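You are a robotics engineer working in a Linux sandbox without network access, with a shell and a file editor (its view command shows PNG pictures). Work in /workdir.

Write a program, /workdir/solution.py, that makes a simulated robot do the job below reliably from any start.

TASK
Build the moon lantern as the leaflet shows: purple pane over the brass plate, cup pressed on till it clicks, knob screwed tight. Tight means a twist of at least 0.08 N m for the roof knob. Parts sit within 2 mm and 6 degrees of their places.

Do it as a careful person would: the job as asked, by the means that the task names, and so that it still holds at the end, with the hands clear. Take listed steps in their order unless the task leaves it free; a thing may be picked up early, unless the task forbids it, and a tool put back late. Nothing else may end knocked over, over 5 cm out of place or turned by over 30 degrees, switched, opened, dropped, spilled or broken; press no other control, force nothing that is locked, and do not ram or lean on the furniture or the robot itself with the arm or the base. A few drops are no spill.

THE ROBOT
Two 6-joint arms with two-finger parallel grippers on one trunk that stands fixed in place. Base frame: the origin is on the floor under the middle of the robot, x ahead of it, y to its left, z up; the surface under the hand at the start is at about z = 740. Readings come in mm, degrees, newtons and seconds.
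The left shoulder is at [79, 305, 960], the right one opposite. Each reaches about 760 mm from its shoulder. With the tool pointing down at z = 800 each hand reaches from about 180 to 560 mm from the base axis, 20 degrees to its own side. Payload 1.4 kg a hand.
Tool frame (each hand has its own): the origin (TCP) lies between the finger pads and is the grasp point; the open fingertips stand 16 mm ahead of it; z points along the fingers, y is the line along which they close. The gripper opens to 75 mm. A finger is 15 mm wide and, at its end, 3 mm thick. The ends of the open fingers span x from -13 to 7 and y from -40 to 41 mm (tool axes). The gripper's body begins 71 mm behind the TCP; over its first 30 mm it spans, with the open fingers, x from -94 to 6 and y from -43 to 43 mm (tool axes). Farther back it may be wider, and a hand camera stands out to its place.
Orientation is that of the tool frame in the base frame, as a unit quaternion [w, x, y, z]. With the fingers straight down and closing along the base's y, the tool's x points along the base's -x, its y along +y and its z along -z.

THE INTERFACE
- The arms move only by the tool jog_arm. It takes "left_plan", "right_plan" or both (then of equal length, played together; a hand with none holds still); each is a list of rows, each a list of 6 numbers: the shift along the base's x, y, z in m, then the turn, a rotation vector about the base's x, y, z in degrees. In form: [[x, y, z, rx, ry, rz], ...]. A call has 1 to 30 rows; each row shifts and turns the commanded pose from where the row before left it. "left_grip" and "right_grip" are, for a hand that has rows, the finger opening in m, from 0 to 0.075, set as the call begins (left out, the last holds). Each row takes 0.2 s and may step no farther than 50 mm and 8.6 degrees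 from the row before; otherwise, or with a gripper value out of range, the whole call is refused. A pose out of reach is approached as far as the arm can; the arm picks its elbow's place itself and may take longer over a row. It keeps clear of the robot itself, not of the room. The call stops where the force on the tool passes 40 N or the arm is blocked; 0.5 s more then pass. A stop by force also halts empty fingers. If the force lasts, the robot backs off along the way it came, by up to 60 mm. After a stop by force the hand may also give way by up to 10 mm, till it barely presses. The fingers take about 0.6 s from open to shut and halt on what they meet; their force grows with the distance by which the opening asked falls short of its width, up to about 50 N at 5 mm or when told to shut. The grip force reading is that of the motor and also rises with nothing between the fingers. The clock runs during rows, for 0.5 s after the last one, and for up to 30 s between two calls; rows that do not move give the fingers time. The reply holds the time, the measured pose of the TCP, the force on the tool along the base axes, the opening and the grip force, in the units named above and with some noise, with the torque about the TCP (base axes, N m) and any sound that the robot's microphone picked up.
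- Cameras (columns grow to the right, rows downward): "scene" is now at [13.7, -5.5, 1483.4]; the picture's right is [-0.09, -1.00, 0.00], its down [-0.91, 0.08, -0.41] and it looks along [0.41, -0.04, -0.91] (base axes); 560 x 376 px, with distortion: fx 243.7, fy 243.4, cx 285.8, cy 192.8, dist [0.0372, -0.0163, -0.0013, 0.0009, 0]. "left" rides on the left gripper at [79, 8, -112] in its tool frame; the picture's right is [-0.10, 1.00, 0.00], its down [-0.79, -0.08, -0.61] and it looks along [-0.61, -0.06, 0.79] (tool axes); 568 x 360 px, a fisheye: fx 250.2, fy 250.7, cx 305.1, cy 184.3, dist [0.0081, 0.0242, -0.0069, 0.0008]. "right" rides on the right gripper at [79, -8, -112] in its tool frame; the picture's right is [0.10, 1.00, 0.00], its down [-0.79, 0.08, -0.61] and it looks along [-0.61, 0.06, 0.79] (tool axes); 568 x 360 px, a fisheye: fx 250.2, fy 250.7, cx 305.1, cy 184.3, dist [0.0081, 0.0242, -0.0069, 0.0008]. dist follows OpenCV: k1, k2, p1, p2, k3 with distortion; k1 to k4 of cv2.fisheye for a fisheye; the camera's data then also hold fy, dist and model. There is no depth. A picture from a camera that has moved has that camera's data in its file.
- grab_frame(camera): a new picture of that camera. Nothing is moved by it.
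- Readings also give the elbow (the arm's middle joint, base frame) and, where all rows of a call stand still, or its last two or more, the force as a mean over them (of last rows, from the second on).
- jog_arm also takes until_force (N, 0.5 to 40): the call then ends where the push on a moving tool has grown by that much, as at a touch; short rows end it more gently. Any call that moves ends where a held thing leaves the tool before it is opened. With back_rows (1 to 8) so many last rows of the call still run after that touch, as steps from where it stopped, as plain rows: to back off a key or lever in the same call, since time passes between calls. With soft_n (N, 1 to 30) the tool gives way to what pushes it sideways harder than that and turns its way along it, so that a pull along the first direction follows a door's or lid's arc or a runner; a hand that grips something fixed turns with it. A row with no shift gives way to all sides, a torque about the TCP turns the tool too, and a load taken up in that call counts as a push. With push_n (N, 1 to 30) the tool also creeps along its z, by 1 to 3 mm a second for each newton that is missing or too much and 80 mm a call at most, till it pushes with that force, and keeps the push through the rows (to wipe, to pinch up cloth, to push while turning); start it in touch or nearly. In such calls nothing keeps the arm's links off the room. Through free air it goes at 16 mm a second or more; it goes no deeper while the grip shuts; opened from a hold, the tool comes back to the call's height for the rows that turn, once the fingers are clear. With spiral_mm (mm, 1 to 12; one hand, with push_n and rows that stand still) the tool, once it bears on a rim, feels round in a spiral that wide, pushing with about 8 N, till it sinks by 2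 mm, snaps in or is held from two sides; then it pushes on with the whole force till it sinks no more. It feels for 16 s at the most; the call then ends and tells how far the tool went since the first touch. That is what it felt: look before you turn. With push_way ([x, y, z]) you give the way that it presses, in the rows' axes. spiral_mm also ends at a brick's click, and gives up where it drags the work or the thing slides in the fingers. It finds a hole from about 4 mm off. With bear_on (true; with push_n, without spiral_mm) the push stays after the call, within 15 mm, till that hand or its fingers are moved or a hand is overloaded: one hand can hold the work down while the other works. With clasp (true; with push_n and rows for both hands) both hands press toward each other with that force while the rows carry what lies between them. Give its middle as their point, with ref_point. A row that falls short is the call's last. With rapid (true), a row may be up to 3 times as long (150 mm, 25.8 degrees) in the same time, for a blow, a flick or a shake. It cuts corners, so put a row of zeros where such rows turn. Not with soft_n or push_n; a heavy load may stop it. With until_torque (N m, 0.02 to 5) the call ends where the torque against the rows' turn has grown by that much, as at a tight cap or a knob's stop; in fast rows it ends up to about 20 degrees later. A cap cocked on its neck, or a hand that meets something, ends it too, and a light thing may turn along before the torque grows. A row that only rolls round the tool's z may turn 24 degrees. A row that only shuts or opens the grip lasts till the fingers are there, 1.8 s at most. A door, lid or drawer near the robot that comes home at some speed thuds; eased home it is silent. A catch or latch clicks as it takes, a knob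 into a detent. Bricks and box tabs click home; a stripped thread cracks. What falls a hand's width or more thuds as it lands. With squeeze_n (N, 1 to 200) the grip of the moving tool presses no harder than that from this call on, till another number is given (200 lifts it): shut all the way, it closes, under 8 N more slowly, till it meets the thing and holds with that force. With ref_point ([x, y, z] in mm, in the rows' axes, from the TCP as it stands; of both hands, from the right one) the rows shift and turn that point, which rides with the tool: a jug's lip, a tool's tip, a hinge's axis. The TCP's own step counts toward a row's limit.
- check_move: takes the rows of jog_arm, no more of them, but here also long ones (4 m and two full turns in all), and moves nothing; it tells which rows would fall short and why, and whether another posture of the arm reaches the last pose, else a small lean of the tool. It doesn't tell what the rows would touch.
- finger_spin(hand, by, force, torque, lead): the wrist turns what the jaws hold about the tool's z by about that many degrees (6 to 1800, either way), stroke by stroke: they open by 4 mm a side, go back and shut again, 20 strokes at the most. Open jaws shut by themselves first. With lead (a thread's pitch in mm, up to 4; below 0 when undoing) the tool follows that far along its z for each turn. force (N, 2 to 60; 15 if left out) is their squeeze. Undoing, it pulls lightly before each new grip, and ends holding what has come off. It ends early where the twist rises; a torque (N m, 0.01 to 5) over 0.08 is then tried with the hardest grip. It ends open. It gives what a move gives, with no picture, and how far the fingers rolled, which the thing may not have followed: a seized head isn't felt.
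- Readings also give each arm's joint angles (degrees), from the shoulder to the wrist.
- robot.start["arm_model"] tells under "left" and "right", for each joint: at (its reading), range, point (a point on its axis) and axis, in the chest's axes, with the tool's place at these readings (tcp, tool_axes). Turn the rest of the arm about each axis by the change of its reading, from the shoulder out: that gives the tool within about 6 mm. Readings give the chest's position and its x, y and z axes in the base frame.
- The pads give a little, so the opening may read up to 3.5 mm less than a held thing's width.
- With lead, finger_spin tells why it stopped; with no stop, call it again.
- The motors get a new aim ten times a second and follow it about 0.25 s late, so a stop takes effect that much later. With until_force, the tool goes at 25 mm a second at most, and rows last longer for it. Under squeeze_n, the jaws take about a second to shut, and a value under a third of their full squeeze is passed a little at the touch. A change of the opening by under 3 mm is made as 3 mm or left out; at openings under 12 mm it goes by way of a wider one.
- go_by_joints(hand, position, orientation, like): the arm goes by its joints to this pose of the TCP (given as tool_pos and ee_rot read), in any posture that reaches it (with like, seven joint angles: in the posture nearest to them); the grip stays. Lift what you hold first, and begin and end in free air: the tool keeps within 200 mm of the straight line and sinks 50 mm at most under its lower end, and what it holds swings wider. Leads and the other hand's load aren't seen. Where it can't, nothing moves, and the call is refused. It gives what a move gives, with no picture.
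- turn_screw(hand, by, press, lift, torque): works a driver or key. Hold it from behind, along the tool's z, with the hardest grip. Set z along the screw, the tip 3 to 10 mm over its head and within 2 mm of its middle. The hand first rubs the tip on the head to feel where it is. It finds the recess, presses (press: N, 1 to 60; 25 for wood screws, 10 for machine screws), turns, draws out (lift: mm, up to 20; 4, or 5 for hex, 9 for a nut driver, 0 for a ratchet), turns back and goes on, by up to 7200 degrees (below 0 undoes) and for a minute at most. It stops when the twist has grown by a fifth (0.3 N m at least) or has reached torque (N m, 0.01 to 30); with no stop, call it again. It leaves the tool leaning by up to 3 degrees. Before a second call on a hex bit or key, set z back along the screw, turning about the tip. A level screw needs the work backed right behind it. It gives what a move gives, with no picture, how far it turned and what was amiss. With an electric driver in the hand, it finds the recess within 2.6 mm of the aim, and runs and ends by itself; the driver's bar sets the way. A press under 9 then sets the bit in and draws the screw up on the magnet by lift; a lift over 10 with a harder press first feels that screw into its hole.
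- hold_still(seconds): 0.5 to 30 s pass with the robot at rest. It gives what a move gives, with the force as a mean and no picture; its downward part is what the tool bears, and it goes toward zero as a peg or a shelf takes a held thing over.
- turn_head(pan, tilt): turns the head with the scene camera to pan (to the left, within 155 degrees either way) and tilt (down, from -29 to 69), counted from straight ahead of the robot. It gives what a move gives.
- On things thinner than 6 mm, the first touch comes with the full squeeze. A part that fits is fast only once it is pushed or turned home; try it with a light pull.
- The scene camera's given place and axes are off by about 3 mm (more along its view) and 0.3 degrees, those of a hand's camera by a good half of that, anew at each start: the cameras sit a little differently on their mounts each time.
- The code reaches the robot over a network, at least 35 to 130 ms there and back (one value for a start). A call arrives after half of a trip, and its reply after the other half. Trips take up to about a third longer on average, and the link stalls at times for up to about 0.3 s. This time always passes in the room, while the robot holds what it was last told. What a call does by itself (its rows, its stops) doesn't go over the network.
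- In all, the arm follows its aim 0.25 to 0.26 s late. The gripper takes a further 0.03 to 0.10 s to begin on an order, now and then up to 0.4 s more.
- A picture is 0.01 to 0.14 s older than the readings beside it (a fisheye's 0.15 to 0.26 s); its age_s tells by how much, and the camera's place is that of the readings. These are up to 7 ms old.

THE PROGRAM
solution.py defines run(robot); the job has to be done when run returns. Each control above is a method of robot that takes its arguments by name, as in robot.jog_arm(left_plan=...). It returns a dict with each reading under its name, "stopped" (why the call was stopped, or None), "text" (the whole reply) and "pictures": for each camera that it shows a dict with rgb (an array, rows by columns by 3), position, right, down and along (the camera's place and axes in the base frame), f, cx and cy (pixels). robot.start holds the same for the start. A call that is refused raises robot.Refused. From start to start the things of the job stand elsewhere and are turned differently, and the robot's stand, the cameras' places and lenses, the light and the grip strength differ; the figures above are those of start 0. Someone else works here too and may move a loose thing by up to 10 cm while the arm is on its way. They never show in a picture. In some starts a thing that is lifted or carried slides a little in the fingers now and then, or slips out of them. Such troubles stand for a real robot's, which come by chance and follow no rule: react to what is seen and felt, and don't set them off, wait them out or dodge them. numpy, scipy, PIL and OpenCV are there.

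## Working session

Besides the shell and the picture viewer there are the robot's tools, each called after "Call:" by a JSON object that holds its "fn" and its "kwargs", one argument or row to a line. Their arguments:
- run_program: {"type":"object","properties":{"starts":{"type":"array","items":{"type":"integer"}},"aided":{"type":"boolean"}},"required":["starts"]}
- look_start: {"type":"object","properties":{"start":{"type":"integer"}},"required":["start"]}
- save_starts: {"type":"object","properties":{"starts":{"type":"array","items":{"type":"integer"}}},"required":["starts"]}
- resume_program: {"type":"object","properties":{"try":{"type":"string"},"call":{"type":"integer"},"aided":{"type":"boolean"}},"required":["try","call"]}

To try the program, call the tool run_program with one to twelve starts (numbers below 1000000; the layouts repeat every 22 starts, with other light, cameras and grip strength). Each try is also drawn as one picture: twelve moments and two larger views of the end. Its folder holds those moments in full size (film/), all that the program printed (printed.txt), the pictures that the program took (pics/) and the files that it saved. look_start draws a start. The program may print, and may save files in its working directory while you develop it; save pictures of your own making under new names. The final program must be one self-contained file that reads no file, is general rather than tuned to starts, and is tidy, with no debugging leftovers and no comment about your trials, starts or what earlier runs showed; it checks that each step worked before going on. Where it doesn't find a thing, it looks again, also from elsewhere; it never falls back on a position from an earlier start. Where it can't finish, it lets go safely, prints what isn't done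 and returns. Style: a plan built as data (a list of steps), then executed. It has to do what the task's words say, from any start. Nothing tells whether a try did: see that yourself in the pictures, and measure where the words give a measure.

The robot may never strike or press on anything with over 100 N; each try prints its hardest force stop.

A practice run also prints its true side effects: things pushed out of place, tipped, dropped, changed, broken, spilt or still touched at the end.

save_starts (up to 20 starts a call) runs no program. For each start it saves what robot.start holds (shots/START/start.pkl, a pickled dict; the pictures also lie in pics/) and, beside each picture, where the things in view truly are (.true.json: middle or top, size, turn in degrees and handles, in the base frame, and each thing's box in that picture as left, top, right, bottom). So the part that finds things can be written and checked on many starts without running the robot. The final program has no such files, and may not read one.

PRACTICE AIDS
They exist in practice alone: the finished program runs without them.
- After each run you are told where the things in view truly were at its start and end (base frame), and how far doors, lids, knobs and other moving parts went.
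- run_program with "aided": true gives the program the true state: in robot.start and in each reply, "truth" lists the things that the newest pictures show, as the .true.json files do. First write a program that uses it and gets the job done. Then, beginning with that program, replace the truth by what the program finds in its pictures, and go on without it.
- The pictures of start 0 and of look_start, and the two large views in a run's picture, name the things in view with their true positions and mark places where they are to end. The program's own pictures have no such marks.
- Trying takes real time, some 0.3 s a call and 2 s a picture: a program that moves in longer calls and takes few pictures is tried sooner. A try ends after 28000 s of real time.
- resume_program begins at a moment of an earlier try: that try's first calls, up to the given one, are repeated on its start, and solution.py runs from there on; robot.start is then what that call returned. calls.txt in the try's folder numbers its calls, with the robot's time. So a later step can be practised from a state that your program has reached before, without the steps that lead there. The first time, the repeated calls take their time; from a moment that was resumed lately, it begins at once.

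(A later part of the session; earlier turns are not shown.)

```bash
cd /workdir && cat src/d_picture.py src/e_belief.py
```

```text
# ---------------------------------------------------------------- pictures

TURNS = 8


class Picture:
    """One picture with its lens, and maps of where it shows each colour and edges of each direction."""

    def __init__(self, camera, data):
        self.camera, self.rgb = camera, np.asarray(data["rgb"])
        self.focal = np.array([data["f"], data.get("fy", data["f"])])
        self.centre = np.array([data["cx"], data["cy"]])
        self.lens, self.fisheye = np.asarray(data["dist"], float), data["model"] == "fisheye"
        left, _, right = np.linalg.svd(np.array([data["right"], data["down"], data["along"]]).T)
        self.told = pose(left @ right, data["position"])
        self.size = np.array(self.rgb.shape[1::-1])
        self.light = ((np.arange(256) / 255) ** 2.2).astype(np.float32)[self.rgb]
        self.maps = {}

    def project(self, points):
        k = self.lens
        if self.fisheye:
            radius = np.hypot(points[..., 0], points[..., 1]) + 1e-9
            angle = np.arctan2(radius, points[..., 2])
            a2 = angle * angle
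            scale = angle * (1 + a2 * (k[0] + a2 * (k[1] + a2 * (k[2] + a2 * k[3])))) / radius
            return points[..., :2] * scale[..., None] * self.focal + self.centre
        x, y = (np.clip(points[..., i] / np.maximum(points[..., 2], 1), -2, 2) for i in (0, 1))
        r2 = x * x + y * y
        scale = 1 + r2 * (k[0] + r2 * (k[1] + r2 * k[4]))
        return np.stack([x * scale + 2 * k[2] * x * y + k[3] * (r2 + 2 * x * x),
                         y * scale + k[2] * (r2 + 2 * y * y) + 2 * k[3] * x * y], -1) * self.focal + self.centre

    def shows(self, points):
        pixels = self.project(points)
        ahead = unit(points)[..., 2] > 0.45
        return ahead & (pixels > 4).all(-1) & (pixels < self.size - 5).all(-1)

    def sample(self, image, pixels):
        pixels = pixels.astype(np.float32)
        return cv2.remap(image, pixels[..., 0], pixels[..., 1], cv2.INTER_LINEAR)

    def table_colour(self, eye, known=None):
        """The commonest tint where the table must be, or the known one if too little of it is in view."""
        x, y = np.meshgrid(np.arange(340, 700, 6.0), np.arange(-450, 550, 6.0))
        points = apply(inv(eye), np.stack([x, y, 0 * x + TABLE], -1))
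        shown = self.shows(points)
        values = self.sample(self.rgb, self.project(points))[shown].astype(np.float32) / 255
        values = values[(values[:, 1] > 0.25) & (values[:, 1] > 1.03 * values[:, [0, 2]].max(1))]
        if known is not None and len(values) < 1500 or not len(values):
            return TABLE_COLOUR if known is None else known
        return np.median(values, 0)

    def classify(self, table):
        hsv = cv2.cvtColor(self.rgb * (TABLE_COLOUR / table / 255).astype(np.float32), cv2.COLOR_RGB2HSV)
        channels = ((hsv[..., 0] + 130) % 360 - 130, hsv[..., 1].copy(), hsv[..., 2].copy())
        self.colour = np.zeros((len(COLOURS) + 1,) + self.rgb.shape[:2], np.float32)
        for image, ranges in zip(self.colour, COLOURS.values()):
            depth = [np.minimum(c - low, high - c) / soft for c, (low, high), soft in zip(channels, ranges, (7, 0.1, 0.1))]
            np.clip(np.minimum(np.minimum(depth[0], depth[1]), depth[2]) + 0.5, 0, 1, out=image)

    def stack(self, blur):
        """The colour maps followed by the edge maps, blurred and flattened."""
        if not self.maps:
            smooth = cv2.GaussianBlur(self.rgb.astype(np.float32), (0, 0), 0.7)
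            gx, gy = (cv2.Sobel(smooth, -1, *order, scale=1 / 8) for order in ((1, 0), (0, 1)))
            total = np.ones((1, 3), np.float32)
            xx, yy, xy = (cv2.transform(a * b, total) for a, b in ((gx, gx), (gy, gy), (gx, gy)))
            same, differ = (xx - yy) / (xx + yy + 60), 2 * xy / (xx + yy + 60)
            angles = np.arange(TURNS, dtype=np.float32) * np.float32(2 * np.pi / TURNS)
            self.maps[0] = [*self.colour] + [same * np.cos(a) + differ * np.sin(a) for a in angles]
        if blur not in self.maps:
            self.maps[blur] = np.array([cv2.GaussianBlur(m, (0, 0), blur) for m in self.maps[0]]).ravel()
        return self.maps[blur]

    def flat_index(self, channel, pixels):
        column = np.clip(np.rint(pixels[..., 0]).astype(int), 0, self.size[0] - 1)
        row = np.clip(np.rint(pixels[..., 1]).astype(int), 0, self.size[1] - 1)
        return (channel * self.size[1] + row) * self.size[0] + column

    def edges_near(self, pixels, normals, reach):
        """Along each normal: the offset of the likeliest edge, and its contrast (zero where there is none)."""
        offsets = np.arange(-reach - 1.5, reach + 1.51, 0.5)
        line = pixels[:, None] + offsets[None, :, None] * normals[:, None]
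        aside = normals[:, None, ::-1] * [0.8, -0.8]
        profile = sum(self.sample(self.light, line + k * aside) for k in (-1, 0, 1)) / 3
        slope = norm(profile[:, 2:] - profile[:, :-2], axis=2) / np.sqrt(profile.mean((1, 2)) + 0.01)[:, None]
        before, here, after, offsets = slope[:, :-2], slope[:, 1:-1], slope[:, 2:], offsets[2:-2]
        merit = (here >= before) * (here >= after) * here / (here + 0.12) * np.exp(-0.5 * (offsets / reach) ** 2)
        best, rows = merit.argmax(1), np.arange(len(pixels))
        a, b, c = before[rows, best], here[rows, best], after[rows, best]
        offset = offsets[best] + 0.25 * np.clip((a - c) / np.minimum(a - 2 * b + c, -1e-9), -1, 1)
        return offset, b * (merit[rows, best] > 0)


def hidden(eye, points, bodies):
    """Which of the points lie behind one of the bodies, each given as pose, shape and margin."""
    behind = np.zeros(len(points), bool)
    way = unit(points - eye)
    for place, shape, margin in bodies:
        to = apply(place, shape.middle) - eye
        near = np.flatnonzero(~behind & (to @ to - np.maximum(way @ to, 0) ** 2 < (shape.radius + margin) ** 2))
        if len(near):
            back = inv(place)
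            behind[near] = shape.hit(apply(back, eye), apply(back, points[near]), margin)[0] < 1
    return behind


class Outline:
    """The points on a thing's edges that a camera should see, with the colour due on either side of each."""

    def __init__(self, picture, shape, seen_from, bodies):
        eye = inv(seen_from)[:3, 3]
        view = eye - shape.points
        one, other = (shape.n1 * view).sum(1), (shape.n2 * view).sum(1)
        keep = np.flatnonzero(np.where(shape.sharp, (one > 0) | (other > 0), one * other < 0))
        keep = keep[shape.hit(eye, shape.points[keep], -0.15)[0] > 1]
        self.whole = len(keep)
        keep = keep[picture.shows(apply(seen_from, shape.points[keep]))]
        keep = keep[~hidden(np.zeros(3), apply(seen_from, shape.points[keep]), bodies)]
        points, along, view = shape.points[keep], shape.along[keep], view[keep]
        across = unit(np.cross(view, along)) * (norm(view, axis=1) / picture.focal[0])[:, None]
        pixels = picture.project(apply(seen_from, points))
        ahead = picture.project(apply(seen_from, points + along)) - pixels
        normals = unit(ahead)[:, ::-1] * [1, -1]
        normals *= np.sign(((picture.project(apply(seen_from, points + across)) - pixels) * normals).sum(1))[:, None]
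        solid = shape.hit(eye, np.vstack([points + k * across for k in (0.4, -0.4, 1.6, -1.6)]))[1].reshape(4, -1)
        rim = (solid[:2] < 0).any(0)
        gaps = pixels[None] - pixels[:, None]
        crowded = ((np.abs((gaps * normals[:, None]).sum(2)) < 2.2) & (np.abs(normals @ normals.T) > 0.8)
                   & (np.abs((gaps * unit(ahead)[:, None]).sum(2)) < np.maximum(2.5, 2.5 * norm(ahead, axis=1))[:, None])
                   & (norm(np.cross(points[None] - points[:, None], along[:, None]), axis=2) > 1.5)).any(1)
        use = (rim | ~crowded) & (norm(ahead, axis=1) * norm(view, axis=1) > 0.15 * picture.focal[0])
        self.share = len(keep) / max(self.whole, 1)
        self.points, self.normals, self.rim = points[use], normals[use], rim[use]
        self.sides = shape.colours[solid[2:, use]]
        self.pixel_mm = norm(view[use], axis=1) / picture.focal[0]

    def pixels(self, picture, seen_from):
        """Where the points fall, and how that changes with a twist of the thing."""
        points = apply(seen_from, self.points)
        pixels = picture.project(points)
        rate = np.stack([(picture.project(points + 0.01 * axis) - pixels) / 0.01 for axis in seen_from[:3, :3].T], -1)
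        return pixels, np.concatenate([rate, np.cross(self.points[:, None], rate)], -1)

    def probes(self, pixels):
        """Places, maps and weights whose weighted sum is high where the thing is: its edges, and its colour inside only."""
        angle = np.arctan2(self.normals[:, 1], self.normals[:, 0])
        edge = len(COLOURS) + 1 + np.rint(angle / np.pi * TURNS).astype(int) % TURNS
        own = np.where(self.sides < 0, self.sides[::-1], self.sides)
        weight = np.where(self.sides < 0, -0.5, 0.5 + 0.3 * self.rim) * (own >= 0)
        return (np.stack([pixels, pixels + 1.6 * self.normals, pixels - 1.6 * self.normals], 1),
                np.c_[edge, own.T % (len(COLOURS) + 1)], np.c_[0.5 + 0.5 * self.rim, weight.T])


# ---------------------------------------------------------------- what is where

ARM_ERRORS = {  # standard deviations; all but the last two blocks are joint errors in degrees
    "offset": [2.5] * 6, "gain": [0.6] * 6, "backlash": [0.08] * 6, "flex": [0.5] * 3, "drift": [0.25] * 6,
    "jitter": [0.04, 0.04, 0.04, 0.07, 0.07, 0.07], "origin": [1.5] * 3, "mount": [1.5, 1.5, 1.5, 0.2, 0.2, 0.2],
}
BACKLASH = np.radians([0.2, 0.05, 0.05, 0.2, 0.2, 0.2])
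MID_POSTURE = np.radians([0, 40, 80, 50, 0, 0])
NAMES = tuple(RESTS) + POSTS + PANES
ON_TABLE = spread(0, 0, 0.15, 0.05, 0.05, 0)


class Belief:
    """A Kalman filter over the arms' errors, the cameras' errors and the poses of all things."""

    def __init__(self, arms):
        self.arms, self.block, sizes = arms, {}, []
        blocks = [((hand, key), size) for hand in HANDS for key, size in ARM_ERRORS.items()]
        for key, size in blocks + [("scene", [3, 3, 4, 0.3, 0.3, 0.3])] + [(name, [0] * 6) for name in NAMES]:
            self.block[key] = slice(len(sizes), len(sizes) + len(size))
            sizes += list(size if key[1] == "origin" else spread(*size) if key[1] == "mount" or key == "scene"
                          else np.radians(size))
        self.sizes = np.array(sizes, float)
        self.x, self.cov = np.zeros(len(sizes)), np.diag(self.sizes ** 2)
        self.local, self.holder, self.parent = {}, {}, {}
        self.head = None

    # ---- arms and cameras

    def joint_errors(self, hand, q, slack):
        """The matrix that turns the state into the differences between true and read joint angles."""
        points, axes, _ = self.arms[hand].chain.links(q)
        rows = np.zeros((6, len(self.x)))
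        for key, factor in (("offset", 1), ("gain", q - MID_POSTURE), ("backlash", slack), ("drift", 1), ("jitter", 1)):
            rows[:, self.block[hand, key]] = np.eye(6) * factor
        rows[1:4, self.block[hand, "flex"]] = np.diag(np.cross(axes[1], points[1:4] - points[4])[:, 2] / 400)
        return rows

    def tool(self, hand, q=None, slack=None, rate=False):
        """The true pose of a tool; with rate, also how it twists with the state."""
        arm = self.arms[hand]
        q, slack = arm.q if q is None else q, arm.slack if slack is None else slack
        errors = self.joint_errors(hand, q, slack)
        points, axes, tool = arm.chain.links(q - BACKLASH * slack + errors @ self.x)
        tool[:3, 3] += self.x[self.block[hand, "origin"]]
        if not rate:
            return tool
        change = np.vstack([np.cross(points, axes).T, axes.T]) @ errors
        change[:3, self.block[hand, "origin"]] = np.eye(3)
        return tool, change

    def posture(self, hand):
        """The true joint angles."""
        arm = self.arms[hand]
        return arm.q - BACKLASH * arm.slack + self.joint_errors(hand, arm.q, arm.slack) @ self.x

    def solve(self, hand, tool):
        """The true joint angles for true tool poses, and how many degrees they keep from the limits."""
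        chain = self.arms[hand].chain
        true, room = chain.solve(shift(*-self.x[self.block[hand, "origin"]]) @ tool)
        return true, np.minimum(room + 3, chain.room(true - self.x[self.block[hand, "offset"]]))

    def reading_for(self, hand, true, slack):
        errors = self.joint_errors(hand, true - self.x[self.block[hand, "offset"]], slack) @ self.x
        return true + BACKLASH * slack - errors + self.x[self.block[hand, "jitter"]]

    def arm_touched(self, hand):
        """A touch takes up the play in the joints, and bends the arm."""
        block = self.block[hand, "jitter"]
        self.cov[block, block] += np.diag(np.radians([0.2, 0.15, 0.15, 0.25, 0.25, 0.2]) ** 2)

    def arm_moved(self, hand, by):
        """Errors that belong to one posture fade as the arm leaves it."""
        jitter = 0.95 * np.exp(-np.abs(by) / 0.01 - norm(by) / 0.05)
        for key, kept in (("drift", np.full(6, np.exp(-norm(by) / 0.8))), ("jitter", jitter)):
            block = self.block[hand, key]
            self.x[block] *= kept
            self.cov[block] *= kept[:, None]
            self.cov[:, block] *= kept
            self.cov[block, block] += np.diag(self.sizes[block] ** 2 * (1 - kept ** 2))

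    def frame(self, key, local, hand):
        """The pose of something fixed to a hand or to the room, and how it twists with the state."""
        place, change = self.tool(hand, rate=True) if hand else (np.eye(4), np.zeros((6, len(self.x))))
        place = place @ local @ twist(self.x[self.block[key]])
        change[:, self.block[key]] += adjoint(place)
        return place, change

    def camera(self, name):
        if name == "scene":
            return self.frame("scene", self.head, None)
        return self.frame((name, "mount"), self.arms[name].mount, name)

    # ---- things

    def thing(self, name):
        return self.frame(name, self.local[name], self.holder.get(name))

    def pose(self, name):
        hand = self.holder.get(name)
        return (self.tool(hand) if hand else np.eye(4)) @ self.local[name] @ twist(self.x[self.block[name]])

    def family(self, name):
        return [name] + [n for child in NAMES if self.parent.get(child) == name for n in self.family(child)]

    def root(self, name):
        return self.root(self.parent[name]) if name in self.parent else name

    def assign(self, name, local, change, noise):
        """Gives a thing a new pose, whose error is change times the state's error, plus noise."""
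        block = self.block[name]
        self.local[name], self.x[block] = local, 0
        rows = change @ self.cov
        own = rows @ change.T + noise
        self.cov[block], self.cov[:, block] = rows, rows.T
        self.cov[block, block] = own

    @staticmethod
    def noise(place, sizes, about):
        carry = adjoint(inv(place) @ about) * sizes
< truncated lines 278-287 >
..., parent, offset, sizes):
        """A thing sits in another one."""
        self.holder.pop(name, None)
        self.parent[name] = parent
        place, change = self.thing(parent)
        self.assign(name, place @ offset, adjoint(inv(place @ offset)) @ change, np.diag(sizes ** 2))

    def take(self, name, hand, grasp):
        """The fingers close: they centre and square the thing, and leave the rest of its pose as it was."""
        (place, change), (tool, tool_change) = self.thing(name), self.tool(hand, rate=True)
        free = np.array([1, 0, 1, 0, 1, 0])
        local = inv(grasp @ twist(free * untwist(inv(grasp) @ inv(place) @ tool)))
        change = adjoint(inv(local)) @ (free[:, None] * (adjoint(inv(tool)) @ (change - tool_change)))
        self.assign(name, local, change, self.noise(local, spread(0.7, 0.2, 0.7, 0.4, 1.0, 0.4), np.eye(4)))
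        self.parent.pop(name, None)
        self.holder[name] = hand

    def set_down(self, name, place):
        """A held thing comes to rest on the table, in this pose or nearly."""
        about = shift(*apply(place, shape_of(name).middle)[:2], TABLE)
        level = np.array([1, 1, 0, 0, 0, 1])[:, None] * (adjoint(inv(about)) @ self.thing(name)[1])
        self.holder.pop(name)
        self.assign(name, place, adjoint(inv(place) @ about) @ level, self.noise(place, spread(3, 3, 0, 0, 0, 3) + ON_TABLE, about))

    def relabel(self, name, by):
        """The same thing in the same spot, with its frame turned to another of its like sides."""
        change = np.zeros((6, len(self.x)))
        change[:, self.block[name]] = adjoint(inv(by))
        self.assign(name, self.local[name] @ twist(self.x[self.block[name]]) @ by, change, 0)

    def forget(self, name):
        for known in (self.local, self.holder, self.parent):
            known.pop(name, None)

    def loosen(self, name, sizes):
        """A thing, and all that sits in it, may have moved: on the table, or in the fingers."""
        hand = self.holder.get(name)
        about = self.tool(hand) if hand else shift(*apply(self.pose(name), shape_of(name).middle)[:2], TABLE)
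        if name in self.parent:
            about = self.pose(name)
        carry = np.zeros((len(self.x), 6))
        for member in self.family(name):
            carry[self.block[member]] = adjoint(inv(self.pose(member)) @ about) * sizes
        self.cov += carry @ carry.T

    def copy(self):
        return self.x.copy(), self.cov.copy(), dict(self.local), dict(self.holder), dict(self.parent)

    def restore(self, saved):
        self.x, self.cov, self.local, self.holder, self.parent = (part.copy() for part in saved)

    def hand_bodies(self, hand, tool=None):
        arm = self.arms[hand]
        tool = self.tool(hand) if tool is None else tool
        return [(tool @ shift(y=side * arm.width / 2), shape) for side, shape in FINGERS] + [(tool, PALM)]

    def arm_bodies(self, hand):
        arm = self.arms[hand]
        points, axes, _ = arm.chain.links(arm.q)
        bodies = self.hand_bodies(hand) + [(self.tool(hand) @ arm.mount, CAMERA)]
        for start, end in (points[1:3], points[2:4]):
            way = unit(end - start)
            bodies.append((pose(np.c_[np.cross(axes[1], way), axes[1], way], start), LINK))
        return bodies


# ---------------------------------------------------------------- fitting things to pictures

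class Sight:
    """Fits the belief to one picture."""

    def __init__(self, belief, picture):
        self.belief, self.picture = belief, picture
        self.random = np.random.default_rng(0)

    def relative(self, names):
        """Each thing's pose as the camera sees it, and how these twist with the state."""
        eye, eye_change = self.belief.camera(self.picture.camera)
        things = [self.belief.thing(name) for name in names]
        return ([inv(eye) @ place for place, _ in things],
                np.vstack([adjoint(inv(place)) @ (change - eye_change) for place, change in things]))

    def robot_bodies(self):
        bodies = [(np.eye(4), STAND, 6.0)]
        for hand in HANDS:
            own = hand == self.picture.camera
            bodies += [(p, s, 2.0 if own else 6.0) for p, s in (self.belief.hand_bodies if own else self.belief.arm_bodies)(hand)]
        return bodies

    def outlines(self, names):
        belief = self.belief
        back = inv(belief.camera(self.picture.camera)[0])
        places = {name: back @ belief.pose(name) for name in belief.local}
        robot = [(back @ place, shape, margin) for place, shape, margin in self.robot_bodies()]
        outlines = {}
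        for name in names:
            shape = shape_of(name)
            if self.picture.shows(apply(places[name], shape.points[::7])).any():
                others = [(place, shape_of(n), -0.3 if belief.root(n) == belief.root(name) else 1.0)
                          for n, place in places.items() if n != name]
                outline = Outline(self.picture, shape, places[name], robot + others)
                if outline.rim.sum() >= 8:
                    outlines[name] = outline
        return outlines

    def search(self, outlines):
        """Tries poses as widely as they are in doubt, and moves the belief to the one that matches best."""
        belief, picture = self.belief, self.picture
        places, change = self.relative(list(outlines))
        values, vectors = np.linalg.eigh(change @ belief.cov @ change.T)
        vectors, sizes = vectors[:, values > 1e-10], np.sqrt(values[values > 1e-10])
        probes, moves = [], []
        for k, (outline, place) in enumerate(zip(outlines.values(), places)):
            pixels, rate = outline.pixels(picture, place)
            probes.append(outline.probes(pixels))
            moves.append(rate @ (vectors * sizes)[6 * k:6 * k + 6])
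        chosen = self.random.permutation(sum(map(len, moves)))[:160]
        spots, channels, weights = (np.concatenate(column)[chosen] for column in zip(*probes))
        moves = np.concatenate(moves)[chosen]
        _, reach, modes = np.linalg.svd(moves.reshape(2 * len(chosen), -1), full_matrices=False)
        reach /= np.sqrt(len(chosen))
        modes, reach = modes[reach > 0.4][:7], reach[reach > 0.4][:7]
        if not len(reach):
            return
        moves = (moves @ modes.T).reshape(-1, len(reach))
        stages = ((2.5, int(np.clip(40 * reach[0] ** 2, 300, 2500)), 9.0), (2.5, 300, 3.0), (2.5, 200, 1.5),
                  (0.8, 300, 1.2), (0.8, 200, 0.6))
        best = np.zeros((1, len(reach)))
        for blur, count, step in stages[0 if reach[0] > 1.5 else 3:]:
            width = np.minimum(1.2, step / reach) if step < 9 else 1.2
            trials = best[self.random.integers(len(best), size=count)] + width * self.random.normal(size=(count, len(reach)))
            trials = np.vstack([best, trials])
            at = spots + (trials @ moves.T).reshape(len(trials), -1, 1, 2)
            score = (picture.stack(blur)[picture.flat_index(channels, at)] * weights).sum((1, 2)) / len(chosen)
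            best = trials[np.argsort(0.004 * (trials ** 2).sum(1) - score)[:8]]
        belief.x += belief.cov @ change.T @ (vectors / sizes) @ (modes.T @ best[0])

    def measure(self, outline, place, reach):
        """The normal equations that the edges near an outline give for a twist of the thing, and how well it matches."""
        pixels, rate = outline.pixels(self.picture, place)
        offset, contrast = self.picture.edges_near(pixels, outline.normals, reach)
        rows = (rate * outline.normals[..., None]).sum(1)
        sigma = np.hypot(0.3, 0.2 / outline.pixel_mm)
        clear = contrast ** 2 / (contrast ** 2 + 0.04 ** 2)
        weight = clear * (0.5 + 0.5 * outline.rim) / (1 + (offset / (sigma * max(1, reach / 1.5))) ** 2) ** 1.5
        weight *= min(1, 40 / len(pixels)) / sigma ** 2
        spots, channels, signs = outline.probes(pixels)
        tint = self.picture.colour.ravel()[self.picture.flat_index(channels[:, 1:], spots[:, 1:])]
        inside = signs[:, 1:] > 0
        met = clear * np.exp(-0.5 * (offset / (2.2 * sigma)) ** 2)
        match = np.sqrt(np.average(met, weights=0.15 + outline.rim) * min(1, 0.15 + tint[inside].sum() / max(inside.sum(), 1)))
        normal, middle = rows.T @ (rows * weight[:, None]), outline.points.mean(0)
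        bias = np.hypot(0.12, 0.3 * outline.pixel_mm.mean())
        lever = np.sqrt(((outline.points - middle) ** 2).sum(1).mean())
        carry = adjoint(shift(*middle)) * np.repeat([bias, 0.6 * bias / lever], 3)
        damp = inv(np.eye(6) + normal @ carry @ carry.T)
        return damp @ normal, damp @ rows.T @ (weight * offset), match

    def fit(self, names, least=0.6):
        """Fits the things together and keeps what the well matched ones tell. Gives each seen thing's match."""
        belief, before = self.belief, self.belief.x.copy()
        outlines = self.outlines(names)
        if outlines:
            self.search(outlines)
            outlines = self.outlines(names)
        if not outlines:
            belief.x = before
            return {}
        size = 6 * len(outlines)
        for reach in (3, 2, 1.5, 1.5, 1.5):
            places, change = self.relative(list(outlines))
            information, pull, matches = np.zeros((size, size)), np.zeros(size), {}
            for k, (name, outline) in enumerate(outlines.items()):
                block = slice(6 * k, 6 * k + 6)
                normal, gradient, matches[name] = self.measure(outline, places[k], reach)
                if matches[name] > (least if reach < 2 else least / 2):
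                    information[block, block], pull[block] = normal, gradient
            gain = belief.cov @ change.T @ inv(np.eye(size) + information @ change @ belief.cov @ change.T)
            belief.x = before + gain @ (pull + information @ change @ (belief.x - before))
        belief.cov -= gain @ information @ change @ belief.cov
        belief.cov = (belief.cov + belief.cov.T) / 2
        self.shares = {name: outline.share for name, outline in outlines.items()}
        return matches

    def tint(self, colour, points, skip):
        """How much of a colour those of the points show that are in view, and how many these are."""
        belief, picture = self.belief, self.picture
        eye = belief.camera(picture.camera)[0]
        bodies = self.robot_bodies() + [(belief.pose(n), shape_of(n), 1.0) for n in belief.local if n not in skip]
        points = apply(inv(eye), points)[~hidden(eye[:3, 3], points, bodies)]
        pixels = picture.project(points[picture.shows(points)])
        if not len(pixels):
            return 0.0, 0
        return float(picture.sample(picture.colour[list(COLOURS).index(colour)], pixels[None]).mean()), len(pixels)

    # ---- finding things anew

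    def from_above(self, channel, height, skip=()):
        """A colour map laid flat at a height, on the table's grid, and where it is in plain view."""
        belief, picture = self.belief, self.picture
        eye = belief.camera(picture.camera)[0]
        points = np.dstack([*GRID, np.full(GRID[0].shape, TABLE + height)])
        seen = apply(inv(eye), points)
        cover = np.zeros(picture.rgb.shape[:2], np.uint8)
        bodies = [(belief.pose(n), shape_of(n)) for n in belief.local if n not in skip]
        for place, shape in bodies + [body[:2] for body in self.robot_bodies()]:
            corners = apply(inv(eye) @ place, shape.points)
            corners = corners[unit(corners)[:, 2] > 0.2]
            if len(corners) > 2:
                cv2.fillConvexPoly(cover, cv2.convexHull(np.rint(picture.project(corners)).astype(np.int32)), 255)
        pixels = picture.project(seen)
        plain = picture.shows(seen) & (picture.sample(cv2.dilate(cover, np.ones((3, 3))), pixels) == 0)
        return picture.sample(picture.colour[channel], pixels) * plain, plain

    def guesses(self, name, region):
        """Lists of likely poses, one list for each place where the thing's colour lies amid bare table."""
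        shape, found = shape_of(name), []
        for rest, yaws, height in RESTS[name]:
            skip = self.belief.family(name)
            (own, plain), (table, _) = (self.from_above(c, height, skip) for c in (shape.colours[0], 0))
            half = int(shape.radius / CELL) + 5
            for yaw in yaws:
                place = turn(z=yaw) @ shift(*-apply(rest, shape.middle)[:2]) @ rest
                inner = np.zeros((2 * half + 1,) * 2, np.float32)
                for corners in shape.corners:
                    cells = np.rint(16 * (apply(place, corners)[:, :2] / CELL + half)).astype(np.int32)
                    cv2.fillConvexPoly(inner, cv2.convexHull(cells), 1, shift=4)
                ring = cv2.dilate(inner, np.ones((7, 7))) - cv2.dilate(inner, np.ones((3, 3)))
                inner, ring = inner / inner.sum(), ring / ring.sum()
                filled = cv2.filter2D(own * region, -1, inner - ring / 2)
                score = np.maximum(filled, 0) * (0.2 + cv2.filter2D(table + np.float32(0.4) * ~plain, -1, ring))
                found.append((score, place))
        for _ in range(3):
            peaks = [(score.max(), np.unravel_index(score.argmax(), score.shape), place) for score, place in found]
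            peaks.sort(key=lambda peak: -peak[0])
            if peaks[0][0] < 0.1:
                return
            yield [shift(GRID[0][cell], GRID[1][cell], TABLE) @ place for value, cell, place in peaks[:12]
                   if value > (0.6 if shape.radius < 40 else 0.85) * peaks[0][0]]
            cell = peaks[0][1]
            for score, _ in found:
                score[np.hypot(GRID[0] - GRID[0][cell], GRID[1] - GRID[1][cell]) < shape.radius] = 0

    def find(self, name, region, contents=()):
        """Looks for a thing in a region of the table. What sits in it, given as arguments for join, goes along."""
        belief, saved, best = self.belief, self.belief.copy(), (0.62, None)
        before, radius = belief.pose(name) if name in belief.local else None, shape_of(name).radius
        doubt = 6 if radius < 150 else 20
        for places in self.guesses(name, region):
            for place in places:
                if before is not None and name in SYMMETRY:
                    turned_by = yaw_of(place) - yaw_of(before)
                    place = place @ turn(z=wrap(turned_by, SYMMETRY[name]) - turned_by)
                belief.restore(saved)
                belief.put(name, place, spread(doubt, doubt, 0, 0, 0, 12 if radius < 40 else 5))
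                for content in contents:
                    belief.join(*content)
                match = self.fit([name], 0.4).get(name, 0)
                if match > best[0]:
                    best = (match, belief.copy())
            if best[0] > 0.8:
                break
        belief.restore(best[1] or saved)
        return best[0] if best[1] else 0.0


CELL = 4.0
GRID = np.meshgrid(np.arange(100, 940, CELL), np.arange(-700, 760, CELL))
```

```bash
cd /workdir && sed -n 120,135p src/e_belief.py; cat src/f_arm.py src/g_plan.py
```

```text
    @staticmethod
    def noise(place, sizes, about):
        carry = adjoint(inv(place) @ about) * sizes
        return carry @ carry.T

    def put(self, name, place, sizes):
        """A thing stands alone on the table."""
        self.holder.pop(name, None)
        self.parent.pop(name, None)
        about = shift(*apply(place, shape_of(name).middle)[:2], TABLE)
        self.assign(name, place, np.zeros((6, len(self.x))), self.noise(place, sizes + ON_TABLE, about))

    def join(self, name, parent, offset, sizes):
        """A thing sits in another one."""
        self.holder.pop(name, None)
        self.parent[name] = parent


# ---------------------------------------------------------------- driving an arm

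class Trouble(Exception):
    """Something did not go as planned."""


LAG = np.radians([0.35, 1.3, 1.0, 0.9, 0.7, 0.8])  # friction keeps each joint this far behind its command
STILL = np.radians([0.06, 0.1, 0.2, 0.2, 0.2, 0.3])  # smaller moves are left out, as a joint would jump past them
STIFFNESS = np.array([90, 90, 90, 25, 10, 10]) * 1e3  # N mm per radian
SHOULDER = np.eye(6)[1]


class Arm:
    """Sends joint paths as rows, leading each joint by its friction, and keeps the readings."""

    def __init__(self, robot, hand):
        self.robot, self.hand, self.chain = robot, hand, Chain(robot.start, hand)
        self.belief, self.q, self.slack, self.lag = None, None, np.zeros(6), LAG.copy()
        self.read(robot.start)
        self.aim = self.q.copy()
        self.mount = inv(self.chain.tool(self.q)) @ Picture(hand, robot.start["pictures"][hand]).told

    def read(self, reply):
        q = self.chain.joints(reply[self.hand + "_joint angles"])
        rate = self.chain.jacobian(q)[:3]
        miss = reply[self.hand + "_tool_pos"] - self.chain.tool(q)[:3, 3]
        q = q + rate.T @ np.linalg.solve(rate @ rate.T + 200 ** 2 * np.eye(3), miss)
        if self.belief:
            self.slack = np.clip(self.slack + (q - self.q) / np.radians(0.25), -1, 1)
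            self.belief.arm_moved(self.hand, q - self.q)
        self.q, self.width, self.reply = q, reply[self.hand + "_width"], reply

    def send(self, aims, pace=1.0, rest=0, grip=None, **options):
        """Leads the command through the given postures. Gives the last reply."""
        path = [self.aim]
        for aim in aims:
            tools = self.chain.tool(np.linspace(path[-1], aim, 9))
            way = norm(np.diff(tools[:, :3, 3], axis=0), axis=1).max()
            angle = np.degrees(norm(np.diff(tools[:, :3, :3], axis=0), axis=(1, 2)).max() / np.sqrt(2))
            path += list(np.linspace(path[-1], aim, 1 + max(1, int(np.ceil(8 * max(way / 45, angle / 8) / pace))))[1:])
        path += [path[-1]] * rest
        tools = self.chain.tool(np.array(path))
        rows = [[*(b[:3, 3] - a[:3, 3]) / 1000, *np.degrees(rotvec(b[:3, :3] @ a[:3, :3].T))] for a, b in zip(tools, tools[1:])]
        if grip is not None:
            options[self.hand + "_grip"] = grip / 1000
        for first in range(0, len(rows), 30):
            self.read(self.robot.jog_arm(**{self.hand + "_plan": rows[first:first + 30]}, **options))
            self.aim = path[min(first + 30, len(rows))]
            if self.reply["stopped"]:
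                self.aim = self.q.copy()
                break
        return self.reply

    def follow(self, postures, free=True, **options):
        """Moves through true postures. In free air, what is left over corrects the record of the command."""
        belief, start = self.belief, self.q
        aims, true, here, slack, lead = [], belief.posture(self.hand), self.q, self.slack, self.aim - self.q
        for goal in postures:
            moving = np.abs(goal - true) > STILL
            slack = np.where(moving, np.sign(goal - true), slack)
            true = np.where(moving, goal, true)
            wanted = np.where(moving, self.lag * slack, lead)
            if np.abs(wanted - lead).max() > 0.01:
                aims.append(here + 0.2 * lead + 0.8 * wanted)
            here, lead = np.where(moving, belief.reading_for(self.hand, goal, slack), here), wanted
            aims.append(here + lead)
        options.setdefault("rest", 1)
        reply = self.send(aims, **options)
        if reply["stopped"] or np.abs(self.q - here).max() > 0.09 and free:
            self.aim = self.q.copy()
            raise Trouble(f"the {self.hand} arm was held up ({reply['stopped']})")
        if free:
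            moved, excess = np.abs(here - start) > 0.008, self.aim - self.q - self.lag * slack
            self.lag = np.clip(self.lag + 0.12 * moved * excess * slack, LAG / 3, LAG * 2)
            self.aim = self.q + np.clip(self.aim - self.q - 0.6 * moved * excess, -self.lag, self.lag)
        return reply

    def press(self, force, point, rows=4):
        """Bears down on a point with about this force; with none, takes the load off."""
        wrench = np.r_[-force * UP, np.cross(point - self.chain.tool(self.q)[:3, 3], -force * UP)]
        lead = self.chain.jacobian(self.q).T @ wrench / STIFFNESS
        aim = self.q + lead + np.clip(2 * lead, -self.lag, self.lag)
        return self.send(np.linspace(self.aim, aim, rows + 1)[1:], rest=1)

    def grip(self, width, **options):
        return self.send([], rest=1, grip=width, **options)


# ---------------------------------------------------------------- room to move

FINGER_SKIN = [(side, shape.skin(8)) for side, shape in FINGERS]
PALM_SKIN, CAMERA_SKIN = PALM.skin(16), CAMERA.skin(16)
SKINS = {name: shape_of(name).skin(10) for name in NAMES if name in PANES + POSTS or name[-4:] not in ("rack", "flet")}
FAR = 30.0
LIFTS = np.radians([[0, -a, b, a - b - c, 0, 0] for a, b, c in
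                    ((0, 0, 0), (7, 0, 3), (14, 3, 5), (22, 8, 6), (32, 16, 6), (44, 28, 4), (20, 22, -10), (30, 5, 20))])


class Room:
    """The room that an arm has among the things, with its fingers at some width and perhaps with a load."""

    def __init__(self, belief, hand, width, load=None, skip=(), extra=None, other=True):
        self.belief, self.hand, self.chain = belief, hand, belief.arms[hand].chain
        places = {name: belief.pose(name) for name in belief.local} | (extra or {})
        self.bodies = [(np.eye(4), STAND)] + [(p, shape_of(n)) for n, p in places.items() if n not in skip]
        if other:
            self.bodies += belief.arm_bodies(HANDS[hand == "left"])
        self.backs = [inv(place) for place, _ in self.bodies]
        parts = [(skin + [0, side * width / 2, 0], 0) for side, skin in FINGER_SKIN]
        parts += [(PALM_SKIN, 4), (apply(belief.arms[hand].mount, CAMERA_SKIN), 4)] + ([(load, 0)] if load is not None else [])
        self.skin = np.vstack([points for points, _ in parts])
        self.margin = np.concatenate([np.full(len(points), margin) for points, margin in parts] + [np.full(12, 50)])

    def clearance(self, postures):
        joints, _, tools = self.chain.links(postures)
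        links = [joints[:, k] + share * (joints[:, k + 1] - joints[:, k])
                 for k, count in ((2, 9), (3, 3)) for share in np.linspace(0, 1, count)]
        points = np.concatenate([self.skin @ tools[:, :3, :3].swapaxes(1, 2) + tools[:, None, :3, 3], np.stack(links, 1)], 1)
        least = np.minimum((points[..., 2] - self.margin).min(1) - TABLE, FAR)
        low, high = points.min(1) - FAR - 20, points.max(1) + FAR + 20
        for (place, shape), back in zip(self.bodies, self.backs):
            corners = apply(place, np.vstack(shape.corners))
            near = np.flatnonzero(((corners.min(0) < high) & (corners.max(0) > low)).all(1))
            if len(near):
                local = apply(back, points[near])
                rows, columns = np.nonzero((np.abs(local - shape.middle) - (shape.box[1] - shape.middle)).max(2) < FAR + self.margin)
                np.minimum.at(least, near[rows], shape.distance(local[rows, columns]) - self.margin[columns])
        return least

    def path(self, start, goal, want=22.0):
        """A short way by straight joint moves that keeps clear of everything, and by how much it misses that."""
        ends = self.clearance(np.array([start, goal]))
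        tips = self.chain.tool(np.array([start, goal]))[:, :3, 3]
        known = {}

        def shortfall(a, b):
            key = a.tobytes() + b.tobytes()
            if key not in known:
                postures = np.linspace(a, b, 2 + int(np.abs(b - a) @ [18, 18, 14, 9, 7, 5]))
                gone = norm(self.chain.tool(postures)[:, None, :3, 3] - tips, axis=2)
                need = np.minimum(want, (ends - 2 + 0.15 * gone).min(1))
                known[key] = max(0, (need - self.clearance(postures)).max()) + 100 * (self.chain.room(b) < 2 and b is not goal)
            return known[key]

        ways = [[start] + [start + a] * bool(a.any()) + [goal + b] * bool(b.any()) + [goal] for a in LIFTS for b in LIFTS]
        ways.sort(key=lambda way: norm(np.diff(way, axis=0) * [2, 2, 1.5, 1, 0.5, 0.3], axis=1).sum())
        best = (np.inf, None)
        for way in ways:
            miss = 0
            for a, b in sorted(zip(way, way[1:]), key=lambda leg: norm(leg[1] - leg[0])):
                miss = max(miss, shortfall(a, b))
                if miss >= best[0]:
                    break
            best = min(best, (miss, way[1:]), key=lambda option: option[0])
            if best[0] == 0:
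                break
        return best[1], best[0]


# ---------------------------------------------------------------- grasps

class Grip:
    """How a kind of thing is held: its width there, the fingers' room at each side, and the tool poses in its frame."""

    def __init__(self, width, gap, points, turns, leans, lift, entry, squeeze=200):
        self.width, self.gap, self.lift, self.entry, self.squeeze = width, gap, lift, entry, squeeze
        options = [(point @ turn(z=a) @ turn(y=180 - lean), cost + ((lean - 12) / 25) ** 2)
                   for point, cost in points for a in turns for lean in leans]
        self.poses, self.costs = np.array([o[0] for o in options]), np.array([o[1] for o in options])


ROUND, SQUARE, LEANS = range(0, 360, 15), range(0, 360, 90), (-12, 0, 10, 20, 30, 40, 50)
GRIPS = {
    "base": Grip(6, 12, [(shift(z=DECK + 18), 0)], ROUND, (0,), 0, 0),
    "cup": Grip(44, 14, [(shift(z=19), 0), (shift(z=22), 0.3)], ROUND, LEANS, 15, 6),
    "candle": Grip(36.5, 14, [(shift(z=36), 0)], ROUND, LEANS, 15, 11),
    "post": Grip(20, 9, [(shift(z=z), (z - 58) / 30) for z in (58, 72, 88)], SQUARE, LEANS, 26, 12),
    "pane": Grip(4, 11, [(shift(z=z), abs(z - 82) / 20) for z in (76, 82, 88)], (0, 180), LEANS, 30, 100),
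    "crown": Grip(30, 11, [(quarter @ shift(0, -45, z), (z - 18) / 6) for quarter in QUARTERS for z in (18, 20)], (0, 180), LEANS, 15, 10),
    "roof": Grip(27.7, 12, [(shift(z=z), (z - 52) / 10) for z in (52, 55)], SQUARE, LEANS, 15, 10),
    "knob": Grip(28, 12, [(shift(z=z), 0) for z in (15, 20)], ROUND, (0, 45, 55, 65, 90, -45, -55, -65), 15, 10),
}


def raised(poses, height):
    return poses + pose(np.zeros((3, 3)), height * UP) * [[1], [1], [1], [0]]


def backing(name, grasp):
    """How far a tool has to draw back for its fingertips to be clear of the thing."""
    points = apply(inv(grasp), SKINS[name])
    return float(26 - points[(points[:, 0] > -30) & (points[:, 0] < 16), 2].min())


def strain(belief, hand, *tools):
    """A cost for postures near the arm's limits, infinite beyond them."""
    total = 0
    for tool in tools:
        q, room = belief.solve(hand, tool)
        reach = np.hypot(tool[..., 0, 3] + 30, np.minimum(np.abs(tool[..., 1, 3]), 60))
        total = np.maximum(total, np.where((room > 2) & (reach > 225), 6 / np.maximum(room, 2) + (q[..., 4] / 0.8) ** 2, np.inf))
    return total


def squeeze_cost(clearance):
    return np.where(clearance > 1.5, 3 / np.maximum(clearance, 1.5), np.inf)


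def pick_costs(belief, name, hand, place=None, lift=None, near=True):
    """The cost of each grasp of a thing where it is."""
    grip, place = GRIPS[kind(name)], belief.pose(name) if place is None else place
    tools = place @ grip.poses
    costs = grip.costs + strain(belief, hand, tools, raised(tools, grip.lift if lift is None else lift), tools @ shift(z=-45))
    costs[np.abs(tools[:, 2, 1]) > 0.2] = np.inf
    able = np.flatnonzero(np.isfinite(costs))
    if len(able) and near:
        room = Room(belief, hand, grip.width + 2 * grip.gap, extra={name: place}, other=False)
        clear = [room.clearance(belief.solve(hand, tools[able] @ shift(z=-back))[0]) for back in (0, 30)]
        costs[able] += squeeze_cost(np.minimum(*clear))
    return costs


def best_transfer(belief, name, goals, entry, extra=0.0, hands=HANDS):
    """The cheapest way to take a thing and put it into one of the goals: cost, hand, grasp and the goal's number."""
    grip, options = GRIPS[kind(name)], []
    for hand in hands:
        costs = pick_costs(belief, name, hand)
        able = np.flatnonzero(np.isfinite(costs))
        tools = goals[:, None] @ grip.poses[able]
        total = costs[able] + strain(belief, hand, tools, raised(tools, entry + 14), tools @ shift(z=-40)) + np.reshape(extra, (-1, 1))
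        for flat in np.argsort(total, axis=None)[:150]:
            goal, grasp = np.unravel_index(flat, total.shape)
            options.append((total[goal, grasp], hand, grip.poses[able[grasp]], goal))
    best = (np.inf, None, None, None)
    for cost, hand, grasp, goal in sorted(options, key=lambda option: option[0]):
        if cost + 0.6 >= best[0]:
            break
        room = Room(belief, hand, grip.width + 10, extra={name: goals[goal]}, other=False)
        tool = goals[goal] @ grasp
        cost += squeeze_cost(room.clearance(belief.solve(hand, np.array([tool, tool @ shift(z=-30)]))[0]).min())
        if cost < best[0]:
            best = (cost, hand, grasp, goal)
    return best
```

```bash
cd /workdir && cat src/h_eyes.py src/i_skills.py
```

```text
# ---------------------------------------------------------------- looking

class Eyes:
    """Takes pictures and keeps the belief true to them."""

    def __init__(self, robot, belief):
        self.robot, self.belief = robot, belief
        self.tables, self.table, self.plate = {}, None, np.zeros(4)

    def sight(self, camera):
        picture = Picture(camera, self.robot.grab_frame(camera=camera)["pictures"][camera])
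        if camera == "scene":
            self.belief.head = picture.told
        self.tables[camera] = picture.table_colour(self.belief.camera(camera)[0], self.tables.get(camera))
        picture.classify(self.tables[camera])
        return Sight(self.belief, picture)

    def look(self, camera, within=1e4):
        """Fits all that lies near a camera to a new picture. Gives the sight, with each seen thing's match."""
        belief, sight = self.belief, self.sight(camera)
        eye = belief.camera(camera)[0][:3, 3]
        names = [n for n in belief.local if n != "leaflet" and norm(belief.pose(n)[:3, 3] - eye) < within]
        sight.matches = sight.fit(names)
        if sight.matches.get("base", 0) > 0.6:
            self.find_plate(sight)
        return sight

    def map_table(self, sight):
        """The table's top, as the distance of each cell of the grid from its rim."""
        bare = (sight.from_above(0, 0)[0] > 0.5).astype(np.uint8)
        _, labels, sizes, _ = cv2.connectedComponentsWithStats(cv2.morphologyEx(bare, cv2.MORPH_OPEN, np.ones((3, 3))))
        cells = np.argwhere(labels == 1 + sizes[1:, -1].argmax())[:, ::-1]
        top = cv2.fillConvexPoly(np.zeros_like(bare), cv2.convexHull(cells.astype(np.int32)), 1)
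        self.table = CELL * cv2.distanceTransform(np.pad(top, 1), cv2.DIST_L2, 5)[1:-1, 1:-1]

    def discover(self, sight, name):
        """Finds a thing that is not known yet, and what a rack holds."""
        belief = self.belief
        contents = {"post rack": [(post, name, place, PLAY["post"]) for post, place in zip(POSTS, RACK_OF_POSTS)],
                    "pane rack": [(pane, name, place, PLAY["racked pane"]) for pane, place in zip(PANES, RACK_OF_PANES)]}
        if not sight.find(name, self.table > 0, contents.get(name, ())):
            return
        if name == "base":
            self.find_plate(sight)
        if name == "pane rack":
            face = np.array([[x, 0, z] for x in range(-32, 33, 8) for z in range(40, 95, 6)])
            tints = [[sight.tint(colour, apply(belief.pose(slot), face), [slot])[0] for slot in PANES] for colour in PANES]
            for pane, slot in zip(PANES, linear_sum_assignment(tints, maximize=True)[1]):
                belief.join(pane, name, RACK_OF_PANES[slot], PLAY["racked pane"])
        if name == "post rack" and belief.pose(name)[1, 0] > 0:
            belief.relabel(name, turn(z=180))
            for content in contents[name]:
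                belief.join(*content)
        if name in contents:
            sight.fit(belief.family(name))

    def find_plate(self, sight):
        """Keeps the base's frame turned to the side on which the pictures so far have shown most brass."""
        base = self.belief.pose("base")
        self.plate += [sight.tint("brass", apply(base @ quarter, PLATE), ["base"])[0] for quarter in QUARTERS]
        side = int(self.plate.argmax())
        if side:
            self.belief.relabel("base", QUARTERS[side])
            self.plate = np.roll(self.plate, -side)


# ---------------------------------------------------------------- handling things

DOWN = turn(y=180)
PARKED = {hand: shift(130, side * 560, 1000) @ turn(z=side * 70) @ DOWN for hand, side in zip(HANDS, (1, -1))}
SOCKETS = [quarter @ shift(-45, -45, DECK) for quarter in QUARTERS]
TIPS = {"post": [[0, 0, -12]], "pane": [[-39, 0, 0], [39, 0, 0]], "crown": [[-45, -45, 0], [45, 45, 0]],
        "roof": [[-30, -30, 0], [30, 30, 0]]}


class Hands:
    """Moves, picks and puts, with a look before and after each."""

    def __init__(self, robot):
        self.robot, self.arms = robot, {hand: Arm(robot, hand) for hand in HANDS}
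        self.belief = Belief(self.arms)
        self.eyes = Eyes(robot, self.belief)
        for arm in self.arms.values():
            arm.belief = self.belief

    def held(self, hand):
        return next((name for name, holder in self.belief.holder.items() if holder == hand), None)

    def posture(self, hand, tool):
        posture, room = self.belief.solve(hand, tool)
        if room < 0:
            raise Trouble(f"the {hand} hand cannot reach {tool[:3, 3].round()}")
        return posture

    def park(self, hand):
        if norm(self.belief.tool(hand)[:3, 3] - PARKED[hand][:3, 3]) > 60:
            self.travel(hand, PARKED[hand], alone=False)

    def travel(self, hand, tool, grip=None, alone=True, want=22.0):
        """Goes round whatever is in the way, after the other arm has made room."""
        belief, name = self.belief, self.held(hand)
        if alone:
            self.park(HANDS[hand == "left"])
        load = apply(inv(belief.tool(hand)) @ belief.pose(name), SKINS[name]) if name else None
        room = Room(belief, hand, max(self.arms[hand].width, grip or 0), load, [name])
        way, miss = room.path(belief.posture(hand), self.posture(hand, tool), want)
        note("travel", hand, tool[:3, 3].round(), len(way), round(miss, 1))  #D
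        if miss > want / 2:
            raise Trouble(f"the {hand} hand has no free way to {tool[:3, 3].round()}")
        self.arms[hand].follow(way, pace=0.7 if name else 0.9, rest=2, grip=grip)

    def glide(self, hand, tool, pace=0.25, **options):
        """Goes straight."""
        now = self.belief.tool(hand)
        way, turning = tool[:3, 3] - now[:3, 3], rotvec(tool[:3, :3] @ now[:3, :3].T)
        shares = np.linspace(0, 1, 2 + int(norm(way) / 35 + norm(turning) / 0.3))[1:]
        postures = [self.posture(hand, pose(rot(k * turning) @ now[:3, :3], now[:3, 3] + k * way)) for k in shares]
        return self.arms[hand].follow(postures, pace=pace, **options)

    def come_in(self, hand, goal, point, way, run=14.0):
        """Comes to a posture along a way, after a run-up that lets each joint arrive from a known side."""
        chain = self.arms[hand].chain
        tool, rate = chain.tool(goal), chain.jacobian(goal)
        outward = unit((point - chain.origin) * [1, 1, 0]) * 0.028
        tilt = np.linalg.solve(rate, np.r_[np.cross(outward, tool[:3, 3] - point), outward])
        straight = np.linalg.solve(rate, np.r_[run * way, 0, 0, 0])
        step = max(straight + tilt, straight - tilt, key=lambda step: np.abs(step).clip(0, 0.02).sum())
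        if np.abs(step).max() > 0.12:
            step *= 0.12 / np.abs(step).max()
        self.arms[hand].follow([goal - step, goal], pace=0.12, rest=2)

    def look(self, hand, *names):
        """A close look. The named things have to be where they are thought to be."""
        sight = self.eyes.look(hand, 420)
        for name in names:
            if sight.matches.get(name, 1) < 0.5:
                raise Trouble(f"the {name} is not where it was")
        return sight

    def pick(self, name, hand, grasp):
        belief, arm, grip = self.belief, self.arms[hand], GRIPS[kind(name)]

        def at(back):
            return belief.pose(name) @ grasp @ shift(z=-back)

        def off(back):
            return (inv(at(back)) @ belief.tool(hand))[:3, 3]

        back = backing(name, grasp)
        self.travel(hand, at(back + 10), grip=grip.width + 2 * grip.gap)
        self.look(hand, name)
        note("pick", name, off(back + 10))  #D
        if norm(off(back)[:2]) > 4:
            self.glide(hand, at(back - 4))
        self.glide(hand, at(12))
        self.look(hand, name)
        for _ in range(4):
            self.come_in(hand, self.posture(hand, at(0)), at(0)[:3, 3], at(0)[:3, 2], 12)
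            note("  at", off(0))  #D
            if norm(off(0)) < 2.2:
                break
        self.look(hand, name)
        arm.grip(0, squeeze_n=grip.squeeze)
        note("  width", arm.width)  #D
        if abs(arm.width - grip.width + 1) > 3:
            arm.grip(grip.width + 2 * grip.gap)
            self.glide(hand, at(back))
            raise Trouble(f"the fingers missed the {name}")
        belief.take(name, hand, grasp)

    def lift(self, name, height):
        hand = self.belief.holder[name]
        self.glide(hand, shift(z=height) @ self.belief.tool(hand))
        self.belief.loosen(name, spread(0.7, 0, 0.7, 0.3, 1.5, 0.3))
        self.look(hand, name)

    def tool_for(self, name, place):
        """The tool pose that brings a held thing into a place."""
        return place @ inv(self.belief.pose(name)) @ self.belief.tool(self.belief.holder[name])

    def miss(self, name, place):
        """How far the tips of a thing are from where they belong."""
        tips = TIPS.get(kind(name), [[0, 0, 0]])
        return apply(inv(place) @ self.belief.pose(name), tips) - tips

    def crossing(self, name, place):
        """Where the tips of a held thing would meet their place's level if only the shoulder moved, and their height."""
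        arm = self.arms[self.belief.holder[name]]
        points, axes, _ = arm.chain.links(self.belief.posture(arm.hand))
        way = np.cross(axes[1], place[:3, 3] - points[1]) @ place[:3, :3]
        miss = self.miss(name, place)
        return (miss - miss[:, 2:] * way / way[2])[:, :2], miss[:, 2].min()

    def line_up(self, name, mouth, within, tries=8):
        """Brings a held thing just over the mouth of its place, again and again until it is true to it."""
        hand = self.belief.holder[name]
        reach = norm((mouth()[:3, 3] - self.arms[hand].chain.origin)[:2])
        for attempt in range(tries):
            goal = self.posture(hand, self.tool_for(name, mouth())) - SHOULDER * 6 / reach
            self.come_in(hand, goal, mouth()[:3, 3], -UP)
            note("  line", *self.crossing(name, mouth()))  #D
            if attempt == 0 or norm(self.crossing(name, mouth())[0], axis=1).max() < within:
                self.look(hand)
                note("   seen", *self.crossing(name, mouth()))  #D
                if norm(self.crossing(name, mouth())[0], axis=1).max() < within:
                    break

    def dip(self, name, mouth, depth):
        """Lowers a held thing by the shoulder alone, so that no other joint jumps. Gives how deep it went in."""
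        arm = self.arms[self.belief.holder[name]]
        reach = norm((mouth[:3, 3] - arm.chain.origin)[:2])
        aim = arm.q + SHOULDER * (arm.lag + (self.crossing(name, mouth)[1] + depth) / reach)
        for more in (0, 0.012, 0.024):
            arm.send(np.linspace(aim - SHOULDER * (0.012 if more else depth / reach), aim, 4) + SHOULDER * more, rest=1)
            sunk = -self.miss(name, mouth)[:, 2].mean()
            note("    dip", self.miss(name, mouth))  #D
            if sunk > depth - 2:
                break
        return sunk

    def let_go(self, name, parent=None, offset=None):
        belief, hand, grip = self.belief, self.belief.holder[name], GRIPS[kind(name)]
        grasp = inv(belief.pose(name)) @ belief.tool(hand)
        self.arms[hand].press(0, self.belief.tool(hand)[:3, 3], 2)
        self.arms[hand].grip(grip.width + 12)
        if parent:
            belief.join(name, parent, offset, PLAY[kind(name)])
            belief.loosen(belief.root(name), spread(1.5, 1.5, 0, 0, 0, 1))
        else:
            belief.set_down(name, offset)
        self.glide(hand, belief.pose(name) @ grasp @ shift(z=-backing(name, grasp)))
        return self.look(hand)
```

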